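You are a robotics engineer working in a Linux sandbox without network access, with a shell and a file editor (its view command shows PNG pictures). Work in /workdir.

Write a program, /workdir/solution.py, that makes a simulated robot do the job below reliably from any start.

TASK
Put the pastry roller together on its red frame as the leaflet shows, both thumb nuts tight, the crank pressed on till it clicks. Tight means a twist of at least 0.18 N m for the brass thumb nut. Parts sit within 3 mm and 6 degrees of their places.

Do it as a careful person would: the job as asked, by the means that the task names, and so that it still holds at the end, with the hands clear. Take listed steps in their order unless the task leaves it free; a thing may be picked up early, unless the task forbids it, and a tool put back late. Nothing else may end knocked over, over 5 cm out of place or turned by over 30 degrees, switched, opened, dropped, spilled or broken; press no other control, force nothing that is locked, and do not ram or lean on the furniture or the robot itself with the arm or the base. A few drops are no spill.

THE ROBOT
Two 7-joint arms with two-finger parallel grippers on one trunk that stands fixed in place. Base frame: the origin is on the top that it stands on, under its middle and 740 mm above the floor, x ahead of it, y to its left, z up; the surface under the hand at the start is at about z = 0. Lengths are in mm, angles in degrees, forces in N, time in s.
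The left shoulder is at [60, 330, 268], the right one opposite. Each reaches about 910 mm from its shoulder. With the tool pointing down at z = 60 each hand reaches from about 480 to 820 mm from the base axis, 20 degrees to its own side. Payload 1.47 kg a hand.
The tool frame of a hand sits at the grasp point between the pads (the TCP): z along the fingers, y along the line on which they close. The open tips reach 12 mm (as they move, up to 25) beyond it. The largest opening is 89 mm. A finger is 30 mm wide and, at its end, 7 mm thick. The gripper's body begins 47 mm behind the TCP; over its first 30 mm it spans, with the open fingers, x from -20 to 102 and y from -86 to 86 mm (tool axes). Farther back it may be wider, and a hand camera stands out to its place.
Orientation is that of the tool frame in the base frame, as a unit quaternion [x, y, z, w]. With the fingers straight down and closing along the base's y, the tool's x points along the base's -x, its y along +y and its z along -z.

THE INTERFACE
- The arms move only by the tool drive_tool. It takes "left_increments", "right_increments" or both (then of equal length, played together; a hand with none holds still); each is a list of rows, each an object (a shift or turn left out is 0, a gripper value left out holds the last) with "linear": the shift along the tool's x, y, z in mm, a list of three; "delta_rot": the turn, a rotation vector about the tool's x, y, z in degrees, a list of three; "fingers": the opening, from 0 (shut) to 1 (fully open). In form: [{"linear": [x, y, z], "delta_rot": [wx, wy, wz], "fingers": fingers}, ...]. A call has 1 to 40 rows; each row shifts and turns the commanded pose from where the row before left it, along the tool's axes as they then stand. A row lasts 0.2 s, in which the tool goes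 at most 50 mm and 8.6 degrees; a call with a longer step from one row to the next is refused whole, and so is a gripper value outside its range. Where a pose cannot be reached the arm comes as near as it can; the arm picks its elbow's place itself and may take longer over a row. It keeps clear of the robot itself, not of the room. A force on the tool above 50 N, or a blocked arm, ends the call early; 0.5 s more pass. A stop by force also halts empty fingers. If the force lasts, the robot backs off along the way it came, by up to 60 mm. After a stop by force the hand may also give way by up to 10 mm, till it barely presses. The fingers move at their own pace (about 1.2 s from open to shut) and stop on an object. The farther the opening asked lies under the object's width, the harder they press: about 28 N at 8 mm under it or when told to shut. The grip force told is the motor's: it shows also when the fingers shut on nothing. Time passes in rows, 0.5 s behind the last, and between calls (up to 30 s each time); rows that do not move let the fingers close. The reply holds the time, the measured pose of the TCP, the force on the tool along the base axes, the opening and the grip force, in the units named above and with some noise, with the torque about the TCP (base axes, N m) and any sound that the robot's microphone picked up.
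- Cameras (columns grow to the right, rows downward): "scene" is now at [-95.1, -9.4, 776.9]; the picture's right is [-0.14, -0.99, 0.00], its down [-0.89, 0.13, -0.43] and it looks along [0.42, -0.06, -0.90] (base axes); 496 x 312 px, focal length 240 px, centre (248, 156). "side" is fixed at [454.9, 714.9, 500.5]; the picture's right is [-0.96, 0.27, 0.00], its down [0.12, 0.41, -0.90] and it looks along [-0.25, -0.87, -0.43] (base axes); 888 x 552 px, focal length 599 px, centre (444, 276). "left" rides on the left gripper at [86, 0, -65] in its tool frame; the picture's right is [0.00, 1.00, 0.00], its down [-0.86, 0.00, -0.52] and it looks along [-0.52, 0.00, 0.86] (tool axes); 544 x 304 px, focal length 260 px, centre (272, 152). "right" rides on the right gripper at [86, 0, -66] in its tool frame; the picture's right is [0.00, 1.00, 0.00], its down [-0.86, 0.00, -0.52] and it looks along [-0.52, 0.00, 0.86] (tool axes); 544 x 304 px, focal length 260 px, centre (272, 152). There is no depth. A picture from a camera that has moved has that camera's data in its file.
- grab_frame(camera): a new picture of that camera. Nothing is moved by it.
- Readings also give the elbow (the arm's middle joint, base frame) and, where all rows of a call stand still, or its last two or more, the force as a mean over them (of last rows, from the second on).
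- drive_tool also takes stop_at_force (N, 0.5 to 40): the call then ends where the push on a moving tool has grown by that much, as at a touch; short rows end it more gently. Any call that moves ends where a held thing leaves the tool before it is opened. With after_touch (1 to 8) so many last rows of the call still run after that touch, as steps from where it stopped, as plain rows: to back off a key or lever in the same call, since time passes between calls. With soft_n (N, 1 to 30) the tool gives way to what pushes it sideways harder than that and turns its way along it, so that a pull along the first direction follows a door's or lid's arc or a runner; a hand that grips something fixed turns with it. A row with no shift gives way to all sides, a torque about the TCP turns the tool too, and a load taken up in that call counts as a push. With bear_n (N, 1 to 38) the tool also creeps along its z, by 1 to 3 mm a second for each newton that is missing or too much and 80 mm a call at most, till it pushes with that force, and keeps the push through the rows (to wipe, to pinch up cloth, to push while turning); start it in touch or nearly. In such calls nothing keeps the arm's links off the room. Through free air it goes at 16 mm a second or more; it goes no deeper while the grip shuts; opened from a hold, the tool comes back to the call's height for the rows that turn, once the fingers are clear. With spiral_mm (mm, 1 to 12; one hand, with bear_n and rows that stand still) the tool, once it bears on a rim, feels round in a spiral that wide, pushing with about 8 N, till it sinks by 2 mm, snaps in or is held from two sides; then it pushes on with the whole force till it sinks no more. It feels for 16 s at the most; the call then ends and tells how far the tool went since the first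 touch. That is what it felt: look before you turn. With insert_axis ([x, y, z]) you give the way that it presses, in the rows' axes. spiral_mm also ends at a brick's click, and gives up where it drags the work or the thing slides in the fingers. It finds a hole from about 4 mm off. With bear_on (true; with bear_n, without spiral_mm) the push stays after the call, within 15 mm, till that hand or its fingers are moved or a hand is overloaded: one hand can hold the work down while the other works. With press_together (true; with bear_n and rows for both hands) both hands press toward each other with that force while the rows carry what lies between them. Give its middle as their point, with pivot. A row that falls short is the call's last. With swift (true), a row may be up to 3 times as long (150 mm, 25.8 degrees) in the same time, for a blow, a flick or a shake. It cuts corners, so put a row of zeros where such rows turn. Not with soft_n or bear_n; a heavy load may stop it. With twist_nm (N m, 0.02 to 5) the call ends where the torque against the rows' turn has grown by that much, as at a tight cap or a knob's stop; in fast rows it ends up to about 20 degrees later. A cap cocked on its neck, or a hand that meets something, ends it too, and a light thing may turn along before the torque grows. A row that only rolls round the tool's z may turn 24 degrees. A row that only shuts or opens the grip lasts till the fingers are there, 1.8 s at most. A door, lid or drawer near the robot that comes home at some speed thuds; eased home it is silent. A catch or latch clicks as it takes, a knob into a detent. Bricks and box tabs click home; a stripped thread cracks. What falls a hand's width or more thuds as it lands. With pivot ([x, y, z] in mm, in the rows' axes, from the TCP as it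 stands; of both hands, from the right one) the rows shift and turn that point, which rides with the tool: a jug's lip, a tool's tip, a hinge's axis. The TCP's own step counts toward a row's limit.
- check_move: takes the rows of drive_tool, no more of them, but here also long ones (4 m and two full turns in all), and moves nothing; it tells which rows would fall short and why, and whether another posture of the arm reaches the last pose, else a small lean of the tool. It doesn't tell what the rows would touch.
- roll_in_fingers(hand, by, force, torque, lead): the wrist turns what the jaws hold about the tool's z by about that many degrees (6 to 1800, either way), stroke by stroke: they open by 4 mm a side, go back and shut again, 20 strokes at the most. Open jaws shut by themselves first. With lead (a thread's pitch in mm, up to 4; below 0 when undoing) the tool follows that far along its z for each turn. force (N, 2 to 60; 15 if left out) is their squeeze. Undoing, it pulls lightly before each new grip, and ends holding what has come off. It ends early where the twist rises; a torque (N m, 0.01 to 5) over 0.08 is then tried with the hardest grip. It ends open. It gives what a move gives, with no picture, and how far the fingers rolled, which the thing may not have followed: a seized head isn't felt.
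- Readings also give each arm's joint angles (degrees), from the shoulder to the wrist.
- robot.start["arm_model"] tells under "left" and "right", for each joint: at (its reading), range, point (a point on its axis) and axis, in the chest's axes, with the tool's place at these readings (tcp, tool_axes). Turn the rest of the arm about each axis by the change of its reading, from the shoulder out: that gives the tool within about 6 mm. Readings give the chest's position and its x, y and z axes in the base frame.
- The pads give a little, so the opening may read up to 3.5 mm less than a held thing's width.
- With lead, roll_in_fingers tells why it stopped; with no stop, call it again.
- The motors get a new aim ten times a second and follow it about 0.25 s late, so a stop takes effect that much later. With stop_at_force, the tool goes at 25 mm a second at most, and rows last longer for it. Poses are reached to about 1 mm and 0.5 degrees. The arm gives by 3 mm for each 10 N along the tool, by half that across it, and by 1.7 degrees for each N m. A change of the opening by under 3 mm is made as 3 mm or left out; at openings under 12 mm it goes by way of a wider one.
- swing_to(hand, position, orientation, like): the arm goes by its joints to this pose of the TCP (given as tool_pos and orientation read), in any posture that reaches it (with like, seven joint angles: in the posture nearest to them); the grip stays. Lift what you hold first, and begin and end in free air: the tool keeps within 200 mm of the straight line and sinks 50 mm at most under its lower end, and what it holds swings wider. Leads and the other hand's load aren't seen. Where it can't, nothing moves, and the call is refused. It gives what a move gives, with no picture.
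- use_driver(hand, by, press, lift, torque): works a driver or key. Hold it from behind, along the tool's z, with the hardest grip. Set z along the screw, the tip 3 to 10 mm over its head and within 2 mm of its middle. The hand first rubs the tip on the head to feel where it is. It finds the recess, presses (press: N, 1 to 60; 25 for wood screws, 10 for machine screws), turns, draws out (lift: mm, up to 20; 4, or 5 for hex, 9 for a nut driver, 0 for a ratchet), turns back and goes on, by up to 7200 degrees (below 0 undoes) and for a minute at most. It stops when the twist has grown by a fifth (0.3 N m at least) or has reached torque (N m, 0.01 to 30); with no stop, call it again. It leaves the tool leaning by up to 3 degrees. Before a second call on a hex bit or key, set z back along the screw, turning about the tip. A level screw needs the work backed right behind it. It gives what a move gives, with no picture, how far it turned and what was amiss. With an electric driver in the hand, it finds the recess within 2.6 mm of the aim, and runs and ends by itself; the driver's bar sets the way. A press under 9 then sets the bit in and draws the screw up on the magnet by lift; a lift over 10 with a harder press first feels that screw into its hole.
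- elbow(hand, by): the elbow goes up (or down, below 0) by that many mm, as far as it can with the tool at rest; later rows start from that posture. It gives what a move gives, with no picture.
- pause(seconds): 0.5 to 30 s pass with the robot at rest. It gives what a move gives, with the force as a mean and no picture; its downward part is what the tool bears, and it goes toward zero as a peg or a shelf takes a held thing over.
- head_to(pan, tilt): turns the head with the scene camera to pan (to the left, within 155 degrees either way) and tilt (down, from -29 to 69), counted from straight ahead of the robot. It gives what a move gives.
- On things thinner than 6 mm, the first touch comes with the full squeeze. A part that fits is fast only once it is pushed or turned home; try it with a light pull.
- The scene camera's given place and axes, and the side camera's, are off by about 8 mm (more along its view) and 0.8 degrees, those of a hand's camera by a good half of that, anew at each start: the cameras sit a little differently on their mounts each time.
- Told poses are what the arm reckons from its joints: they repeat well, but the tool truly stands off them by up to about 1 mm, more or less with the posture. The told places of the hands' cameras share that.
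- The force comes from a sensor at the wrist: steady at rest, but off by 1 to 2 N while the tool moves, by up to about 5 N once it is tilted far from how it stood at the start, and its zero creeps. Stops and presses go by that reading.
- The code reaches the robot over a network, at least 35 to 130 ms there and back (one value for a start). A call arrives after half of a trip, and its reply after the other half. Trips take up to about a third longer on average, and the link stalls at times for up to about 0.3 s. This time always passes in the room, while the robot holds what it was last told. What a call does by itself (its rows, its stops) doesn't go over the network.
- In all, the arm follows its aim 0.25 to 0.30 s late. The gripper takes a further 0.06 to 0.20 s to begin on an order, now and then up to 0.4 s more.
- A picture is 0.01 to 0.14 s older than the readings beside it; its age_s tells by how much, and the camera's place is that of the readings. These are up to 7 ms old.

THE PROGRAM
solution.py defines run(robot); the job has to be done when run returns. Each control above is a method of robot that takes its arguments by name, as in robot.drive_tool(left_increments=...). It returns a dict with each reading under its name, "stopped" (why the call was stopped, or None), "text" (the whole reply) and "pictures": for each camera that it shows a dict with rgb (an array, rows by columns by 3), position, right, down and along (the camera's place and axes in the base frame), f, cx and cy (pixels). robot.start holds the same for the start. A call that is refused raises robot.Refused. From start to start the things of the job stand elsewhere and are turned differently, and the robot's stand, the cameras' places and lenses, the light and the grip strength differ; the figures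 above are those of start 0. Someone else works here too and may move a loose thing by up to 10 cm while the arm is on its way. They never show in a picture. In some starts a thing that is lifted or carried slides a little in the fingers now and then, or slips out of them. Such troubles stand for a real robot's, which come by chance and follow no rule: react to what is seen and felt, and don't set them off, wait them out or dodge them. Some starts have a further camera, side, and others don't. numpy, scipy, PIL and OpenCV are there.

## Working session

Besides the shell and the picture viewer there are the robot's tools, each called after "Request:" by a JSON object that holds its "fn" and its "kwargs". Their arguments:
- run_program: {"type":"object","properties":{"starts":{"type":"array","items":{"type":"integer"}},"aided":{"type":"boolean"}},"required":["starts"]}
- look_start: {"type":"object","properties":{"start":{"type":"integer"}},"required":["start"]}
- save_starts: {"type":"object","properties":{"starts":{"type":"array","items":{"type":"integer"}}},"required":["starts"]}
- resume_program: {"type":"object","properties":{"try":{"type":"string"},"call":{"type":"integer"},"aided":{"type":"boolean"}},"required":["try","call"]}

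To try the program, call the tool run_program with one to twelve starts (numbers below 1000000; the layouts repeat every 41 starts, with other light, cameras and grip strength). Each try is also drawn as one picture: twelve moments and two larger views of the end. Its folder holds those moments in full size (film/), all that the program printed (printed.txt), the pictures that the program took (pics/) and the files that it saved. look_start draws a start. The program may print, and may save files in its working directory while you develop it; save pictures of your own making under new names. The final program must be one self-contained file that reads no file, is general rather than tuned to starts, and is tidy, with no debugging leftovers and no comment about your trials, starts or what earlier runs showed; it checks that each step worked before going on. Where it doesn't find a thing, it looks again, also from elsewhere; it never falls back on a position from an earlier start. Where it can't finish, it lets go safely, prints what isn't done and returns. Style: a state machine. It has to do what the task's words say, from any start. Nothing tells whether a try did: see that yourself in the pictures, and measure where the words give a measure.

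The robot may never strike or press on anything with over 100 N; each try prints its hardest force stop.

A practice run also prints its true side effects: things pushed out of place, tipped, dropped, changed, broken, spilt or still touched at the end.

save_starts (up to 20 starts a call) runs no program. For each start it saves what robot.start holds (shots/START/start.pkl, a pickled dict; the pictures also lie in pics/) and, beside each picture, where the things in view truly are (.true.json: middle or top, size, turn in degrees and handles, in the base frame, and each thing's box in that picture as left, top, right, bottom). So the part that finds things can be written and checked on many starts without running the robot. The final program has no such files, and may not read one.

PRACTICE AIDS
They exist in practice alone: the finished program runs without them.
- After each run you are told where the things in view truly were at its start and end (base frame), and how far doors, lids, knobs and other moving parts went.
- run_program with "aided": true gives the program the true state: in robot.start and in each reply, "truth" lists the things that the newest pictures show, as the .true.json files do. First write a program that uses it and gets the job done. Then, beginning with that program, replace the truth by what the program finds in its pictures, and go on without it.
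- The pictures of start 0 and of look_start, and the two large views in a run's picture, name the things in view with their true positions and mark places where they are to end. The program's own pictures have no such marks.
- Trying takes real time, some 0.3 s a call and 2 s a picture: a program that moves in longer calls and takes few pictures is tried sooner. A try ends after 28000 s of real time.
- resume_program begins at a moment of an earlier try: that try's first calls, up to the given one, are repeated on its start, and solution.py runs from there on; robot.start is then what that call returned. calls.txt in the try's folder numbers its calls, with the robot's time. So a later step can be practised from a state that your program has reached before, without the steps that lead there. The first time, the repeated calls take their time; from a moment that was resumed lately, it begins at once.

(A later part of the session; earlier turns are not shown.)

```bash
cd /workdir; dev/seg.sh 040_start65 335 450 zzz 190; cat src/70_plan.py
```

```text
 [335] on frame -1.71 [ 0.2 -0.25 -1.71 0.26 0.42 -0.31] [0.83 0.87 0.66 0.95 0.78]
[335] t=517 == choose (upper right bearing block)
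 [335] try upper right bearing block False right 31.07 [385.07 63.43 7.75] [ 0. 0. -1.] 48.0 
 [338] travel right [385.07 63.43 131.02] 330
[340] t=530 == approach (upper right bearing block)
 [341] confirm bearing block [385.26 63.07 7.47] [ 0.23 -0.32 -0.15 0. -0. -0.13] [0.87 0.87 0.94 0.57 1. 0.99 1. ]
 [343] confirm bearing block [384.74 62.8 7.32] [-0.21 -0.09 -0.18 0. -0. 0.08] [0.79 0.79 0.9 0.6 1. 1. 1. ]
 [345] at grasp [-0.06 0.38 0.82] [0.1 0.4 0. ]
[345] t=536 == grasp (upper right bearing block)
 [348] gripped 29.9 [0.1 0.4 0.2] [ 0.09 -0.1 -0.1 0. -0. 0.3 ] [0.84 0.5 0.52]
 [348] aside [0. 0. 0.]
 [351] load 29.9 [0.88 0.88] [-0.26 0.3 -0.3 ] [-0.26 0.3 -0.3 ]
[351] t=540 == set_down (upper right bearing block)
 [352] travel right [299.82 249.98 90.45] 130
 [354] load 29.9 [0.88 0.88] [0.13 1.46 0.4 ] [0.13 1.46 0.4 ]
 [356] TEXT row 9 (right hand): touch
 [356] set down [1.08 0.32 1.15] [0. 0.1 0.7]
[359] t=553 == choose (upper right bearing block)
 [359] try upper right bearing block False right 24.56 [300. 250. 7.75] [ 0.5 -0. -0.87] 73.5 
 [360] check: right hand would fall short: row 10, 11, 12, 13, 14, 15 (row 10: the arm would meet the other arm; short by 13.0 mm and 7.0 degrees; no clear posture reaches the last pose from
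 [361] check: right hand would fall short: row 10, 11, 12, 13, 14, 15 (row 10: the arm would meet the other arm; short by 8.0 mm and 7.0 degrees; no clear posture reaches the last pose from 
 [362] check: right hand would fall short: row 14, 15 (row 14: the arm would meet the other arm; short by 205.0 mm and 0.0 degrees; no clear posture reaches the last pose from here; it does 
 [363] check: right hand would fall short: row 14, 15 (row 14: the arm would meet the other arm; short by 205.0 mm and 0.0 degrees; no clear posture reaches the last pose from here; it does 
 [364] check: right hand would fall short: row 14, 15 (row 14: the arm would meet the other arm; short by 83.0 mm and 0.0 degrees; no clear posture reaches the last pose from here; it does w
 [365] check: right hand would fall short: row 14, 15 (row 14: the arm would meet the other arm; short by 83.0 mm and 0.0 degrees; no clear posture reaches the last pose from here; it does w
 [365] travel right [241.29 250. 118.48] None
 [365] try upper right bearing block False left 31.38 [300. 250. 7.75] [-0.26 0. -0.97] 73.5 
 [366] travel right [ 300. -700. 330.] 130
 [370] travel left [330.39 250. 127.49] 330
[371] t=571 == approach (upper right bearing block)
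 [372] confirm bearing block [300.78 251.07 7. ] [ 1.13 1.06 -0.38 -0. -0. -0.38] [0.91 0.91 0.89 0.91 1. 0.99 1. ]
 [374] confirm bearing block [300.58 250.93 6.75] [-0.34 -0.09 -0.79 -0. -0. -0.13] [0.9 0.9 0.91 0.93 1. 0.99 0.94]
 [376] at grasp [0.64 0.14 0.83] [-0.1 0.5 0.1]
[376] t=577 == grasp (upper right bearing block)
 [379] gripped 54.8 [-0.2 0.5 0.3] [ 0.3 0.07 -0.06 -0. -0. -0.1 ] [0.65 0.77 0.52]
 [379] aside [0. 0. 0.]
 [382] load 54.8 [0.82 0.82] [-1.09 1.02 0.32] [-1.09 1.02 0.32]
[382] t=582 == set_down (upper right bearing block)
 [383] travel left [281.4 247.42 90.36] 130
 [385] TEXT left hand out of reach, approached as far as the arm can: row 1
 [386] load 54.8 [0.8 0.8] [-0.81 0.75 1.14] [-0.81 0.75 1.14]
 [388] TEXT row 8 (left hand): touch
 [388] set down [ 0.5 -0.22 -0.06] [0.4 0.5 0.3]
[391] t=596 == choose (upper right bearing block)
 [391] try upper right bearing block False left 22.65 [280. 250. 7.75] [ 0.43 -0.75 -0.5 ] 73.5 
 [392] check: left hand would fall short: row 15 (row 15: the arm would meet the robot's body; short by 35.0 mm and 0.0 degrees; another posture of the arm reaches the last pose)
 [393] check: left hand would fall short: row 15 (row 15: the arm would meet the robot's body; short by 35.0 mm and 0.0 degrees; another posture of the arm reaches the last pose)
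 [394] check: left hand would fall short: row 19 (row 19: the arm would meet the robot's body; short by 45.0 mm and 0.0 degrees; another posture of the arm reaches the last pose)
 [395] check: left hand would fall short: row 19 (row 19: the arm would meet the robot's body; short by 45.0 mm and 0.0 degrees; another posture of the arm reaches the last pose)
 [396] check: left hand would fall short: row 19 (row 19: the arm would meet the robot's body; short by 45.0 mm and 0.0 degrees; another posture of the arm reaches the last pose)
 [397] check: left hand would fall short: row 19 (row 19: the arm would meet the robot's body; short by 45.0 mm and 0.0 degrees; another posture of the arm reaches the last pose)
 [397] travel left [229.16 338.06 77.7 ] None
 [397] try upper right bearing block False left 31.84 [280. 250. 7.75] [-0.13 0.22 -0.97] 73.5 
 [398] travel left [295.19 223.68 127.49] 130
[399] t=600 == approach (upper right bearing block)
 [400] confirm bearing block [280.03 249.87 7.05] [ 0.19 -0.41 -0.36 -0. -0. -0.04] [0.84 0.84 0.79 0.9 1. 0.98 1. ]
 [402] confirm bearing block [279.8 250.78 6.82] [-0.21 0.71 -0.66 -0. -0. 0.18] [0.84 0.84 0.81 0.9 1. 0.98 1. ]
 [404] at grasp [-0.54 0.12 -0.51] [0.3 0.6 0.1]
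[404] t=606 == grasp (upper right bearing block)
 [407] gripped 54.8 [0.1 0.7 0.4] [ 0.31 -0.47 -0.06 -0. -0. -0.04] [0.61 0.82 0.52]
 [407] aside [0. 0. 0.]
 [410] load 54.8 [0.76 0.76] [-0.35 0.33 0.93] [-0.35 0.33 0.93]
[410] t=611 == set_down (upper right bearing block)
 [411] travel left [281.28 247.67 91.76] 130
 [413] load 54.8 [0.74 0.74] [-0.37 0.38 1.1 ] [-0.37 0.38 1.1 ]
 [415] TEXT row 8 (left hand): touch
 [415] set down [-0.68 0.53 -0.16] [0.4 0.3 0.3]
[418] t=622 == choose (upper right bearing block)
 [418] try upper right bearing block False left 22.65 [280. 250. 7.75] [ 0.43 -0.75 -0.5 ] 73.5 
 [419] check: left hand would fall short: row 15 (row 15: the arm would meet the robot's body; short by 44.0 mm and 0.0 degrees; another posture of the arm reaches the last pose)
 [420] check: left hand would fall short: row 15 (row 15: the arm would meet the robot's body; short by 36.0 mm and 0.0 degrees; another posture of the arm reaches the last pose)
 [421] check: left hand would fall short: row 19 (row 19: the arm would meet the robot's body; short by 47.0 mm and 0.0 degrees; another posture of the arm reaches the last pose)
 [422] check: left hand would fall short: row 19 (row 19: the arm would meet the robot's body; short by 47.0 mm and 0.0 degrees; another posture of the arm reaches the last pose)
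 [423] check: left hand would fall short: row 19 (row 19: the arm would meet the robot's body; short by 45.0 mm and 0.0 degrees; another posture of the arm reaches the last pose)
 [424] check: left hand would fall short: row 19 (row 19: the arm would meet the robot's body; short by 47.0 mm and 0.0 degrees; another posture of the arm reaches the last pose)
 [424] travel left [229.16 338.06 77.7 ] None
 [424] try upper right bearing block False left 31.84 [280. 250. 7.75] [-0.13 0.22 -0.97] 73.5 
 [425] travel left [295.19 223.68 127.49] 130
[426] t=626 == approach (upper right bearing block)
 [427] confirm bearing block [279.16 250.07 7.07] [-0.68 -0.18 -0.35 -0. -0. 0.13] [0.83 0.83 0.78 0.92 1. 0.98 1. ]
 [429] confirm bearing block [278.92 250.92 6.82] [-0.24 0.73 -0.7 -0. -0. -0.06] [0.86 0.86 0.84 0.92 1. 0.99 1. ]
 [431] at grasp [-0.11 0.01 0.2 ] [0.6 0.8 0.1]
[431] t=632 == grasp (upper right bearing block)
 [434] gripped 54.8 [0.7 0.8 0.3] [ 0.34 -0.64 -0.04 -0. -0. -0.01] [0.49 0.8 0.52]
 [434] aside [0. 0. 0.]
 [437] load 54.8 [0.75 0.75] [-0.52 0.75 0.85] [-0.52 0.75 0.85]
[437] t=637 == set_down (upper right bearing block)
 [438] travel left [281.24 247.88 91.04] 130
 [440] load 54.8 [0.72 0.72] [-0.46 0.7 1.04] [-0.46 0.7 1.04]
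 [442] TEXT row 8 (left hand): touch
 [442] set down [-0.24 0.12 -0.14] [0.4 0.7 0.2]
[445] t=649 == choose (upper right bearing block)
 [445] try upper right bearing block False left 22.65 [280. 250. 7.75] [ 0.43 -0.75 -0.5 ] 73.5 
 [446] check: left hand would fall short: row 15 (row 15: the arm would meet the robot's body; short by 44.0 mm and 0.0 degrees; another posture of the arm reaches the last pose)
 [447] check: left hand would fall short: row 15 (row 15: the arm would meet the robot's body; short by 36.0 mm and 0.0 degrees; another posture of the arm reaches the last pose)
 [448] check: left hand would fall short: row 19 (row 19: the arm would meet the robot's body; short by 45.0 mm and 0.0 degrees; another posture of the arm reaches the last pose)
 [449] check: left hand would fall short: row 19 (row 19: the arm would meet the robot's body; short by 47.0 mm and 0.0 degrees; another posture of the arm reaches the last pose)
 [450] check: left hand would fall short: row 19 (row 19: the arm would meet the robot's body; short by 45.0 mm and 0.0 degrees; another posture of the arm reaches the last pose)


# ---------------------------------------------------------------- grips and steps

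DETOUR, FUTILE, HOPELESS = 11.0, 20.0, 50.0
LEANS = (0, 15, -15, 30, -30, 38, -38, 45, -45, 50, -50, 55, -55, 60, -60)


class Grip:
    """How a hand holds a thing: the tool's pose in the thing's axes, and the thing's width there."""

    def __init__(self, tips, width, flaw=0.0):
        self.tool, self.width, self.flaw = tips @ shift(z=-tip_reach(width)), width, flaw


def from_above(spot, yaw, width, flaw=0.0):
    return Grip(flat(*spot, yaw) @ FINGERS_DOWN, width, flaw)


def turns_left(kind, place):
    """How many quarter turns a thing is from lying so that it can be put on."""
    quarters = round(math.acos(np.clip(place[2, 2], -1, 1)) / (math.pi / 2))
    return quarters % 2 if kind is SPACER else quarters


def pinch(kind, tips):
    """The grip that comes of shutting the fingers at a pose, or None; its flaw tells how easily the thing swings."""
    points = carry(inverse(tips), kind.skin)
    between = points[np.all(np.abs(points + 15 * Z) < (16.5, 36, 15), 1)]
    if len(between) < 20 or abs(between[:, 1].max() + between[:, 1].min()) > 1:
        return None
    width = np.ptp(between[:, 1])
    patch = between[between[:, 1] > width / 2 - 0.5, ::2]
    lever, size = norm(points[:, ::2].mean(0) - patch.mean(0)), norm(patch - patch.mean(0)).mean() + 0.1
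    grip = Grip(tips, width, ((lever + 3) / size) ** 2 / 2)
    near = carry(inverse(grip.tool), kind.cloud)
    clear = hand_shape(round(width + 8)).distance(np.vstack([near, near - 4 * Z])).min() > 1
    return grip if clear and grip.flaw < 14 else None


def landings(kind, tool, width):
    """The ways to set down a thing that is held with the tool at a pose in its axes, the best first.

    Each is the quarter turns that are left then, how far it has to drop and its place when it is let go.
    """
    found, hand = [], hand_shape(round(width + 8))
    for rest, twin in itertools.product(kind.rests, kind.twins):
        drop = max(1.5 - carry(rest @ twin @ tool, hand.hull)[:, 2].min(), 0)
        if (rest @ twin @ tool)[2, 2] < -0.45 and drop < 10:
            found.append((turns_left(kind, rest), drop, shift(z=drop) @ rest @ twin))
    return sorted(found, key=lambda landing: landing[:2])


@functools.cache
def slanting_grips(kind, up):
    """Grips, straight or aslant, for a thing that lies with a direction of its own upward.

    A grip that can't set a toppled thing down nearer to the right way up has a grave flaw.
    """
    grips, place = [], kind.grounded(pose(turn=Rotation.align_vectors([Z], [up])[0].as_matrix()))
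    lines = {(*np.round(carry(place @ twin, centre), 1), *np.round(side * (place @ twin)[:3, :3] @ axis, 3))
             for (centre, axis), twin, side in itertools.product(kind.pinches, kind.twins, (-1, 1))}
    flattest = min(abs(line[5]) for line in lines)
    for line, lean in itertools.product(sorted(lines), LEANS):
        middle, closing = np.array(line[:3]), unit(np.array(line[3:]))
        if abs(closing[2]) > (flattest + 0.1 if kind is NUT else 0.6 if flattest > 0.01 else 0.1):
            continue
        across = unit(np.cross(Z, closing))
        turn, options = pose(turn=np.column_stack([across, closing, np.cross(across, closing)])) @ spin(Y * lean), []
        for aside, depth in itertools.product((0, -6, 6, -12, 12), (9, 4, -1)):
            tips = shift(*middle) @ turn @ shift(aside, 0, depth)
            sunk = 1.5 - carry(tips, [(-15, 0, 0), (15, 0, 0)])[:, 2].min()
            grip = pinch(kind, inverse(place) @ shift(z=max(sunk, 0)) @ tips)
            for left, drop, _ in landings(kind, grip.tool, grip.width)[:1] if grip else ():
                grip.flaw += (lean / 35) ** 2 + drop / 2 + FUTILE * (left >= max(turns_left(kind, place), 1))
                options.append(grip)
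        for grip in sorted(options, key=lambda option: option.flaw)[:1]:
            grips += [grip] * all(np.abs(grip.tool - other.tool).max() > 0.1 for other in grips)
    return grips


class Step:
    """One part to put on.

    Its place is in the frame's axes, and it comes there against the direction `back`.  It first
    meets the work `entry` mm short of its place and is let go `release` mm short of it.  In place
    it may look `leeway` mm short.  The rolls are the angles at which it may hang there.
    """

    def __init__(self, kind, place, grips, entry, release=0.0, leeway=3.5, back=Z, rolls=(0,), which=""):
        self.label, self.kind, self.place, self.grips = f"{which} {kind.name}".strip(), kind, place, grips
        self.entry, self.release, self.leeway, self.back, self.rolls = entry, release, leeway, back, rolls

    def short_by(self, distance, roll=0.0):
        return shift(*self.back * distance) @ self.place @ spin(Y * roll)


def leaflet_steps():
    block = [from_above((0, 0, 18), yaw, 14) for yaw in (0, 180)]
    spacer = [from_above((0, 0, 1.8), yaw, 14) for yaw in (0, 180)]
    roller = [from_above((0, -off * side, -9), 90 * side, 36, off / 6 - 2) for side in (-1, 1) for off in (12, 24, 36)]
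    bridge = [from_above((0, 0, 12), yaw, 21.2) for yaw in (90, -90)]
    nut = [from_above((0, 0, 7), yaw, 25.6) for yaw in range(0, 360, 90)]
    chute = [from_above((0, y, 5.5), yaw, 3.5) for y in (-54.25, 54.25) for yaw in (0, 180)]
    crank = [from_above((26, -15, -8), yaw, 6) for yaw in (0, 180)]
    first, spacers, second, top = DECK_Z + np.cumsum([0, BLOCK_HEIGHT, SPACER_HEIGHT, BLOCK_HEIGHT])
    axle, sides = NOTCH_Z + SHAFT_RADIUS, (("left", SIDE_Y), ("right", -SIDE_Y))
    nuts = top + BRIDGE_HEIGHT
    return [
        *(Step(BLOCK, shift(0, y, first), block, STUD_Z - first, 22, which=f"lower {side}") for side, y in sides),
        Step(DRIVE_ROLLER, shift(z=first + axle), roller, 26, leeway=5.5),
        *(Step(SPACER, shift(0, y, spacers), spacer, STUD_Z - spacers, 13, which=side) for side, y in sides),
        *(Step(BLOCK, shift(0, y, second), block, STUD_Z - second, which=f"upper {side}") for side, y in sides),
        Step(TOP_ROLLER, shift(z=second + axle), roller, 26, leeway=5.5),
        Step(BRIDGE, shift(z=top), bridge, STUD_Z - top),
        *(Step(NUT, shift(-POST_X * np.sign(y), y, nuts), nut, STUD_Z - nuts, which=side) for side, y in sides),
        Step(CHUTE, shift(PEG_X, 0, PEG_SHOULDER_Z), chute, PEG_Z - PEG_SHOULDER_Z),
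        Step(CRANK, shift(0, STUB_ROOT_Y, first + axle) @ spin(Y * 50), crank, STUB_ROOT_Y - STUB_END_Y,
             back=-Y, rolls=sorted(range(-2, 70, 6), key=lambda roll: abs(roll - 40)))]


class Pick:
    """A way to take a thing: the arm, the grip and the opening with which the fingers come.

    The twin tells how the thing's axes lie in those of its sighting.  After a direct pick the
    thing can go straight to its place.
    """

    def __init__(self, arm, thing, twin, grip, opening, cost, direct=True):
        self.arm, self.thing, self.twin, self.grip, self.opening = arm, thing, twin, grip, opening
        self.direct = direct
        self.cost = cost + max(-np.sign(arm.kinematics.shoulder[1]) * thing.spot[1] - 80, 0) / 60

    @property
    def tool(self):
        return self.thing.place @ self.twin @ self.grip.tool

    def is_like(self, other):
        apart = self.tool - other.tool
        return self.arm is other.arm and norm(apart[:3, 3]) < 30 and np.abs(apart[:3, :3]).max() < 0.2


def cheapest_opening(obstacles, arm, tool, width):
    wide = obstacles.cost(arm, tool, width + 18), width + 18
    return wide if wide[0] < 1.5 else min(wide, (obstacles.cost(arm, tool, width + 9) + 1.5, width + 9))


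def direct_picks(room, arms, step, thing):
    """The picks after which a thing can go straight to its place."""
    obstacles = room.obstacles(thing)
    for arm, grip in itertools.product(arms, step.grips):
        twins = [twin for twin in step.kind.twins if (thing.place @ twin @ grip.tool)[2, 2] < -0.95]
        tools = [room.frame @ step.short_by(short) @ grip.tool for short in (step.release, step.entry + 50)]
        placing = max(arm.kinematics.best(tool)[1] for tool in tools) if twins else math.inf
        placing += 8 * (1 - Obstacles.gap(hand_shape(round(grip.width)), tools[0], STANDS_CLOUD) / 30)
        for twin in twins if placing < math.inf else ():
            tool = thing.place @ twin @ grip.tool
            cost, opening = cheapest_opening(obstacles, arm, tool, grip.width)
            if cost < math.inf:
                yield Pick(arm, thing, twin, grip, opening, cost + 2 * placing + grip.flaw + 25 * (1 + tool[2, 2]))


def slanting_picks(room, arms, thing):
    """The picks that get a thing off the top, to set it down where it is handier."""
    obstacles = room.obstacles(thing)
    for arm, grip in itertools.product(arms, slanting_grips(thing.kind, tuple(np.round(thing.place[2, :3], 2)))):
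        cost, opening = cheapest_opening(obstacles, arm, thing.place @ grip.tool, grip.width)
        if cost < math.inf:
            yield Pick(arm, thing, np.eye(4), grip, opening, cost + grip.flaw + DETOUR, direct=False)


def ranked_picks(room, arms, step, things, haste=0.0):
    """All picks, the best first; in haste, direct ones are preferred all the more."""
    picks = [pick for thing in things for pick in direct_picks(room, arms, step, thing)]
    easy = [pick for pick in picks if pick.cost < DETOUR]
    yield from sorted(easy, key=lambda pick: pick.cost + (pick.arm is not arms[0]))
    picks += [pick for thing in things for pick in slanting_picks(room, arms, thing)]
    yield from sorted((pick for pick in picks if pick not in easy), key=lambda pick: pick.cost - haste * pick.direct)


class Shove(Pick):
    """A push with shut fingers, from a pose of their tips and by a level shift."""

    def __init__(self, arm, thing, tips, way, cost):
        super().__init__(arm, thing, np.eye(4), Grip(inverse(thing.place) @ tips, 0), 0, cost, direct=False)
        self.way = way


def ways_into_the_open(room, obstacles, thing):
    """For each direction the best shift that brings a thing onto free wood, with its cost."""
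    shape, inland = thing.kind.shape, distances_to(~room.bare)
    least = min(obstacles.clearance(shape, thing.place), 2) - 1.5
    for yaw in range(0, 360, 15):
        options = []
        for length in range(10, 210, 10):
            way = length * spin(Z * yaw)[:3, 0]
            gap, hull = obstacles.clearance(shape, shift(*way) @ thing.place), carry(thing.place, shape.hull) + way
            if gap < least:
                break
            if length > 30 and inland[cell_of(hull)].min() > 10 and hull[:, 0].min() > 90:
                spot = thing.spot + way
                cramped = max(180 - STANDS.distance(spot), 0) + 2 * max(spot[0] - room.frame[0, 3] - 140, 0)
                options.append((length / 25 + (30 - gap) / 2 + cramped / 6, way))
        yield from sorted(options, key=first_of)[:1]


def pushing_poses(obstacles, arm, thing, way, height):
    """Poses of a shut hand behind a thing from which it can push it along a way, with their costs.

    The hand leans no more than it has to.
    """
    points, found = carry(thing.place, thing.kind.cloud), []
    for lean, slopes in ((0, [0]), (20, range(0, 360, 90)), (33, range(0, 360, 30))):
        for slope, turn in itertools.product(slopes, range(0, 360, 90)) if not found else ():
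            hinge = spin(Z * slope)[:3, :3] @ unit(np.cross(Z, thing.spot - arm.kinematics.shoulder))
            tips = shift(*thing.spot[:2], height + lean / 4) @ spin(hinge * lean) @ spin(Z * (heading_of(way) + turn))
            tool = tips @ FINGERS_DOWN @ shift(z=-tip_reach(0))
            if obstacles.cost(arm, shift(*way / 3) @ tool, 0) < 12:
                while Obstacles.gap(hand_shape(0), tool, points) < 4:
                    tool = shift(*-4 * unit(way)) @ tool
                cost = max(obstacles.cost(arm, shift(*way * share) @ tool, 0) for share in (0, 0.35, 0.7, 1))
                found += [(cost + lean / 12 + (turn % 180 == 0), tool)] * int(cost < 12)
    return found


def shoves(room, arms, thing):
    """The ways to push a thing clear of what hems it in."""
    obstacles, points = room.obstacles(thing), carry(thing.place, thing.kind.cloud)
    heights = [height for height in points[:, 2].min() + (2, 11) if height < points[:, 2].max() - 4]
    ways = sorted(ways_into_the_open(room, obstacles, thing), key=first_of)[:12]
    for (toil, way), arm, height in itertools.product(ways, arms, heights):
        for cost, tool in pushing_poses(obstacles, arm, thing, way, height):
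            yield Shove(arm, thing, tool @ shift(z=tip_reach(0)), way + 5 * unit(way),
                        toil + cost + (height > heights[0]))


def way_out(obstacles, kind, place, tool, width):
    """The level shift that takes a part on the top to where it can be lifted."""
    shifts = [length * spin(Z * yaw)[:3, 0] for length in range(0, 130, 10) for yaw in range(0, 360, 20)]
    hand, hull = hand_shape(round(width)), carry(shift(z=50) @ place, kind.shape.hull)
    shifts = [step for step in shifts if obstacles.lets_rise(hull + step) and step @ tool[:3, 2] <= 0.3 * norm(step)]

    def badness(step):
        moves = [shift(*step * share + 7 * Z) for share in (0.5, 1)]
        gap = min(obstacles.clearance(shape, move @ at)
                  for move in moves for shape, at in ((kind.shape, place), (hand, tool)))
        return norm(step) - 8 * min(gap, 8)

    return min(shifts[:40], key=badness) if shifts and norm(shifts[0]) else np.zeros(3)


def stopovers(room, arms, step, hold, width):
    """Places where the first arm can set down what it holds; first those from which the step can go on."""
    kind, obstacles, arm = step.kind, room.obstacles(), arms[0]
    spots, free = room.free_spots(norm(kind.shape.corners[0] - kind.shape.middle) * 0.7 + 15)
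    reach = norm(spots[:, None, :2] - [one.kinematics.shoulder[:2] for one in arms])
    merit = np.minimum(free, 90) - 0.5 * np.maximum(260 - reach.min(1), 0) - 0.08 * norm(spots - arm.tool[:3, 3])
    chosen = []
    for spot in spots[np.argsort(-merit)]:
        chosen += [spot] * (len(chosen) < 14 and all(norm(spot - other) > 50 for other in chosen))
    hanging = FINGERS_DOWN @ hold
    hanging = shift(z=-min(kind.lowest(hanging), -tip_reach(width) - 1.5)) @ hanging
    for landing in [landing[2] for landing in landings(kind, inverse(hold), width)[:2]] + [hanging]:
        centred, unhandy = shift(*-carry(landing, kind.shape.middle)[:2]) @ landing, []
        easy = DETOUR + 0.7 * FUTILE if turns_left(kind, landing) else DETOUR - 2
        for spot in chosen:
            places = [flat(*spot, yaw) @ centred for yaw in range(0, 360, 30)]
            costs = [(obstacles.cost(arm, place @ inverse(hold), width + 8), place) for place in places]
            for cost, place in sorted(costs, key=first_of)[:6:2]:
                if cost > 10 or min(obstacles.load_clearance(kind, shift(z=40) @ place),
                                    obstacles.clearance(kind.shape, place)) < 15:
                    continue
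                later = ranked_picks(room, arms, step, [Thing(kind, kind.grounded(place))])
                prospect = 0 if not kind.can_rest(landing) else next((pick.cost for pick in later), math.inf)
                if prospect < easy:
                    yield place
                else:
                    unhandy.append((prospect, place))
        yield from (place for _, place in sorted(unhandy, key=first_of)[:4])
```

```bash
cd /workdir; cat src/50_arm.py
```

```text
# ---------------------------------------------------------------- the arms

FINGERS_DOWN = spin(Y * 180)
FULL_OPENING = 88.8
UPPER_ARM, FOREARM, WRIST = np.array([[52.5, 0, 293], [-77.5, 0, 342.5], [-76, 0, 246.8]])


def turns(axis, angles):
    """Rotation matrices about one axis, for one angle or many."""
    angles = np.radians(angles)[..., None, None]
    cross = np.cross(np.eye(3), axis)
    return np.eye(3) + np.sin(angles) * cross + (1 - np.cos(angles)) * (cross @ cross)


class Kinematics:
    """The postures of one arm, with its elbow up."""

    def __init__(self, model, chest):
        self.shoulder = np.array(model["point"][0]) + chest
        self.signs = np.where(np.arange(7) % 2, 1.0, np.sign(model["axis"][0][2]))
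        self.limits = np.array(model["range"])

    def links(self, joints):
        """Where the elbow and the wrist are, and the tool's pose."""
        matrices = [turns(axis, angle) for axis, angle in zip((Z, Y, Z, Y, Z, Y, Z), joints * self.signs)]
        upper = matrices[0] @ matrices[1] @ matrices[2]
        lower = upper @ matrices[3]
        hand = lower @ matrices[4] @ matrices[5]
        elbow = self.shoulder + upper @ UPPER_ARM
        wrist = elbow + lower @ FOREARM
        return elbow, wrist, pose(wrist + hand @ WRIST, hand @ matrices[6] @ turns(Z, 180.0))

    def tool(self, joints):
        return self.links(joints)[2]

    def postures(self, tool):
        """Joint angles that reach a pose, for a fan of angles of the last joint."""
        last = np.arange(-172.0, 173.0, 2.0)
        wrist = tool[:3, :3] @ turns(Z, -last - 180)
        reach = tool[:3, 3] - wrist @ WRIST - self.shoulder
        cosine = (norm(reach) ** 2 - UPPER_ARM @ UPPER_ARM - FOREARM @ FOREARM) / (2 * norm(UPPER_ARM) * norm(FOREARM))
        bend = np.degrees(np.arccos(np.clip(cosine, -1, 1)) + math.atan2(UPPER_ARM[0], UPPER_ARM[2])
                          - math.atan2(FOREARM[0], FOREARM[2]))
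        local, reach, hinge = unit(UPPER_ARM @ turns(Y, bend) + FOREARM), unit(reach), wrist[:, :, 1]
        first = unit(reach - hinge * np.sum(reach * hinge, 1)[:, None])
        share = local[:, 2:] / np.sum(reach * first, 1)[:, None]
        valid = (np.abs(cosine) < 1) & (np.abs(share[:, 0]) < 1)
        found = []
        for side in (-1, 1):
            forward = first * share + side * np.cross(hinge, first) * np.sqrt(np.maximum(1 - share ** 2, 0))
            across = unit(reach - forward * local[:, 2:]) * np.sign(local[:, :1])
            lower = np.stack([across, np.cross(forward, across), forward], 2)
            upper, rest = lower @ turns(Y, -bend), lower.transpose(0, 2, 1) @ wrist
            lean = np.where(upper[:, 2, 0] > 0, -1.0, 1.0)
            angles = np.degrees([np.arctan2(lean * upper[:, 1, 2], lean * upper[:, 0, 2]),
                                 lean * np.arccos(np.clip(upper[:, 2, 2], -1, 1)),
                                 np.arctan2(lean * upper[:, 2, 1], -lean * upper[:, 2, 0]), np.radians(bend),
                                 np.arctan2(-rest[:, 0, 1], rest[:, 1, 1]),
                                 np.arctan2(-rest[:, 2, 0], rest[:, 2, 2]), np.radians(last)])
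            found.append((angles.T * self.signs)[valid])
        return np.concatenate(found)

    def best(self, tool):
        """The most natural posture for a pose and its strain; (None, inf) where there is none."""
        joints = self.postures(tool)
        room = np.minimum(joints - self.limits[:, 0], self.limits[:, 1] - joints)
        swivel = np.abs(joints[:, 2] * np.sin(np.radians(joints[:, 1])))
        fit = (room.min(1) > 3) & (swivel < 20) & (np.abs(joints[:, 4]) < 110) & (joints[:, 5] > 8)
        fit &= (joints[:, 3] > 36) & (np.abs(joints[:, 0]) < 160)
        if not fit.any():
            return None, math.inf
        strain = np.sum(np.maximum(1 - room / (30, 30, 30, 25, 30, 30, 50), 0) ** 2, 1) * 4
        strain += (swivel / 12) ** 2 + (joints[:, 2] / 120) ** 2 + (joints[:, 4] / 90) ** 2
        strain += np.maximum(1 - (joints[:, 3] - 23) / 40, 0) ** 2 * 6 + np.maximum(1 - joints[:, 5] / 30, 0) ** 2 * 3
        pick = np.argmin(np.where(fit, strain, math.inf))
        return joints[pick], strain[pick]


class Trouble(Exception):
    """A step did not go as planned."""


class Arm:
    """One arm with its gripper and camera."""

    def __init__(self, robot, hand):
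        self.robot, self.hand = robot, hand
        self.kinematics = Kinematics(robot.start["arm_model"][hand], np.array(robot.start["chest position"]))
        self.camera = Camera()
        self.take(robot.start)
        self.aim = self.tool

    def take(self, reply):
        """Notes the readings of a reply."""
        def reading(name):
            return np.array(reply[f"{self.hand}_{name}"], float)

        self.tool = pose(reading("tool_pos"), Rotation.from_quat(reading("orientation")).as_matrix())
        self.force, self.torque = reading("contact_force"), reading("ft_torque")  #dev
        self.joints = reading("joint angles")
        self.opening, self.squeeze = float(reading("grip_width")), float(reading("grip_force"))
        self.stopped, self.text = reply["stopped"], reply["text"]
        self.short = f"{self.hand} hand out of reach" in self.text
        self.heard_click = any("snap" in line or "click" in line for line in self.text.splitlines() if "heard" in line)

    def holds(self, width):
        return self.opening > width - min(4, width / 2)

    def call(self, control, **arguments):
        """Runs a control that decides by itself where the tool ends."""
        self.take(getattr(self.robot, control)(hand=self.hand, **arguments))
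        self.aim = self.tool

    def rows(self, way, stride, swing=8.4):
        """The rows that lead from the commanded pose through the poses of a way."""
        rows, at = [], self.aim
        for goal in way:
            step, turn = goal[:3, 3] - at[:3, 3], turn_of(inverse(at) @ goal)
            count = max(1, math.ceil(norm(step) / stride), math.ceil(norm(turn) / swing))
            for k in range(count):
                axes = (at @ spin(turn * k / count))[:3, :3]
                rows.append({"linear": (step @ axes / count).tolist(), "delta_rot": (turn / count).tolist()})
            at = goal
        return rows

    def drive(self, *way, stride=45.0, opening=None, rest=0, **options):
        """Moves through the poses of a way; True if it got to the end."""
        rows = self.rows(way, stride) + [{} for _ in range(rest)]
        if opening is not None:
            rows[0]["fingers"] = min(opening / FULL_OPENING, 1.0)
        for first in range(0, len(rows), 40):
            self.take(self.robot.drive_tool(**{f"{self.hand}_increments": rows[first:first + 40]}, **options))
            if self.stopped or self.short:
                self.aim = self.tool
                return False
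        self.aim = way[-1] if way else self.aim
        return True

    def go(self, *way, **options):
        """Moves through free air."""
        if not self.drive(*way, **options):
            raise Trouble(f"the {self.hand} arm: {self.stopped or 'a pose is out of reach'}")
        if norm(self.tool[:3, 3] - self.aim[:3, 3]) > 2.5:
            self.aim = self.tool

    def reaches(self, *way):
        """Asks the robot whether it can follow a way."""
        rows = self.rows(way if len(way) < 30 else [way[0], *way[1:-4:2], *way[-4:]], 400.0, 90.0)
        return "fall short" not in self.robot.check_move(**{f"{self.hand}_increments": rows[:40]})["text"]

    def grip(self, opening):
        self.drive(opening=opening, rest=1)

    def step_to(self, goal, **options):
        """Moves to a pose nearby, allowing for a part of what the tool stands off its aim."""
        return self.drive(shift(*0.3 * (self.aim - self.tool)[:3, 3]) @ goal, rest=2, **options)

    def arc(self, start, goal):
        """A way between two poses that turns the joints evenly; the start lies near the tool."""
        joints, _ = self.kinematics.best(goal)
        if joints is None:
            raise Trouble(f"the {self.hand} arm has no posture for a pose")
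        first, last = self.kinematics.tool(self.joints), self.kinematics.tool(joints)
        count = 1 + int(max(norm(goal[:3, 3] - start[:3, 3]) / 42, norm(turn_of(inverse(first) @ goal)) / 8,
                            abs(joints[6] - self.joints[6]) / 8))
        way = []
        for share in np.arange(1, count) / count:
            between = self.kinematics.tool(self.joints + share * (joints - self.joints))
            between[:3, 3] += (1 - share) * (start - first)[:3, 3] + share * (goal - last)[:3, 3]
            between[0, 3] = min(between[0, 3], max(start[0, 3], goal[0, 3], 380))
            between[2, 3] = (1 - share) * start[2, 3] + share * goal[2, 3]
            way.append(between)
        return way + [goal]

    def swing(self, goal):
        """Climbs, then goes by the joints to a high pose and into its most natural posture; True if it did."""
        joints, _ = self.kinematics.best(goal)
        if not (self.drive(raised(self.aim, 300)) or self.drive(shift(x=100) @ raised(self.aim, 300))):
            return False
        try:
            self.call("swing_to", position=goal[:3, 3].tolist(), like=joints.tolist(),
                      orientation=Rotation.from_matrix(goal[:3, :3]).as_quat().tolist())
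        except self.robot.Refused:
            return False
        return not self.stopped

    def raise_elbow(self):
        if abs(self.joints[2] * math.sin(math.radians(self.joints[1]))) > 14:
            self.call("elbow", by=200)

    def look(self):
        picture = self.robot.grab_frame(camera=self.hand)["pictures"][self.hand]
        return View(picture, self.camera, self.tool, self.opening)
```

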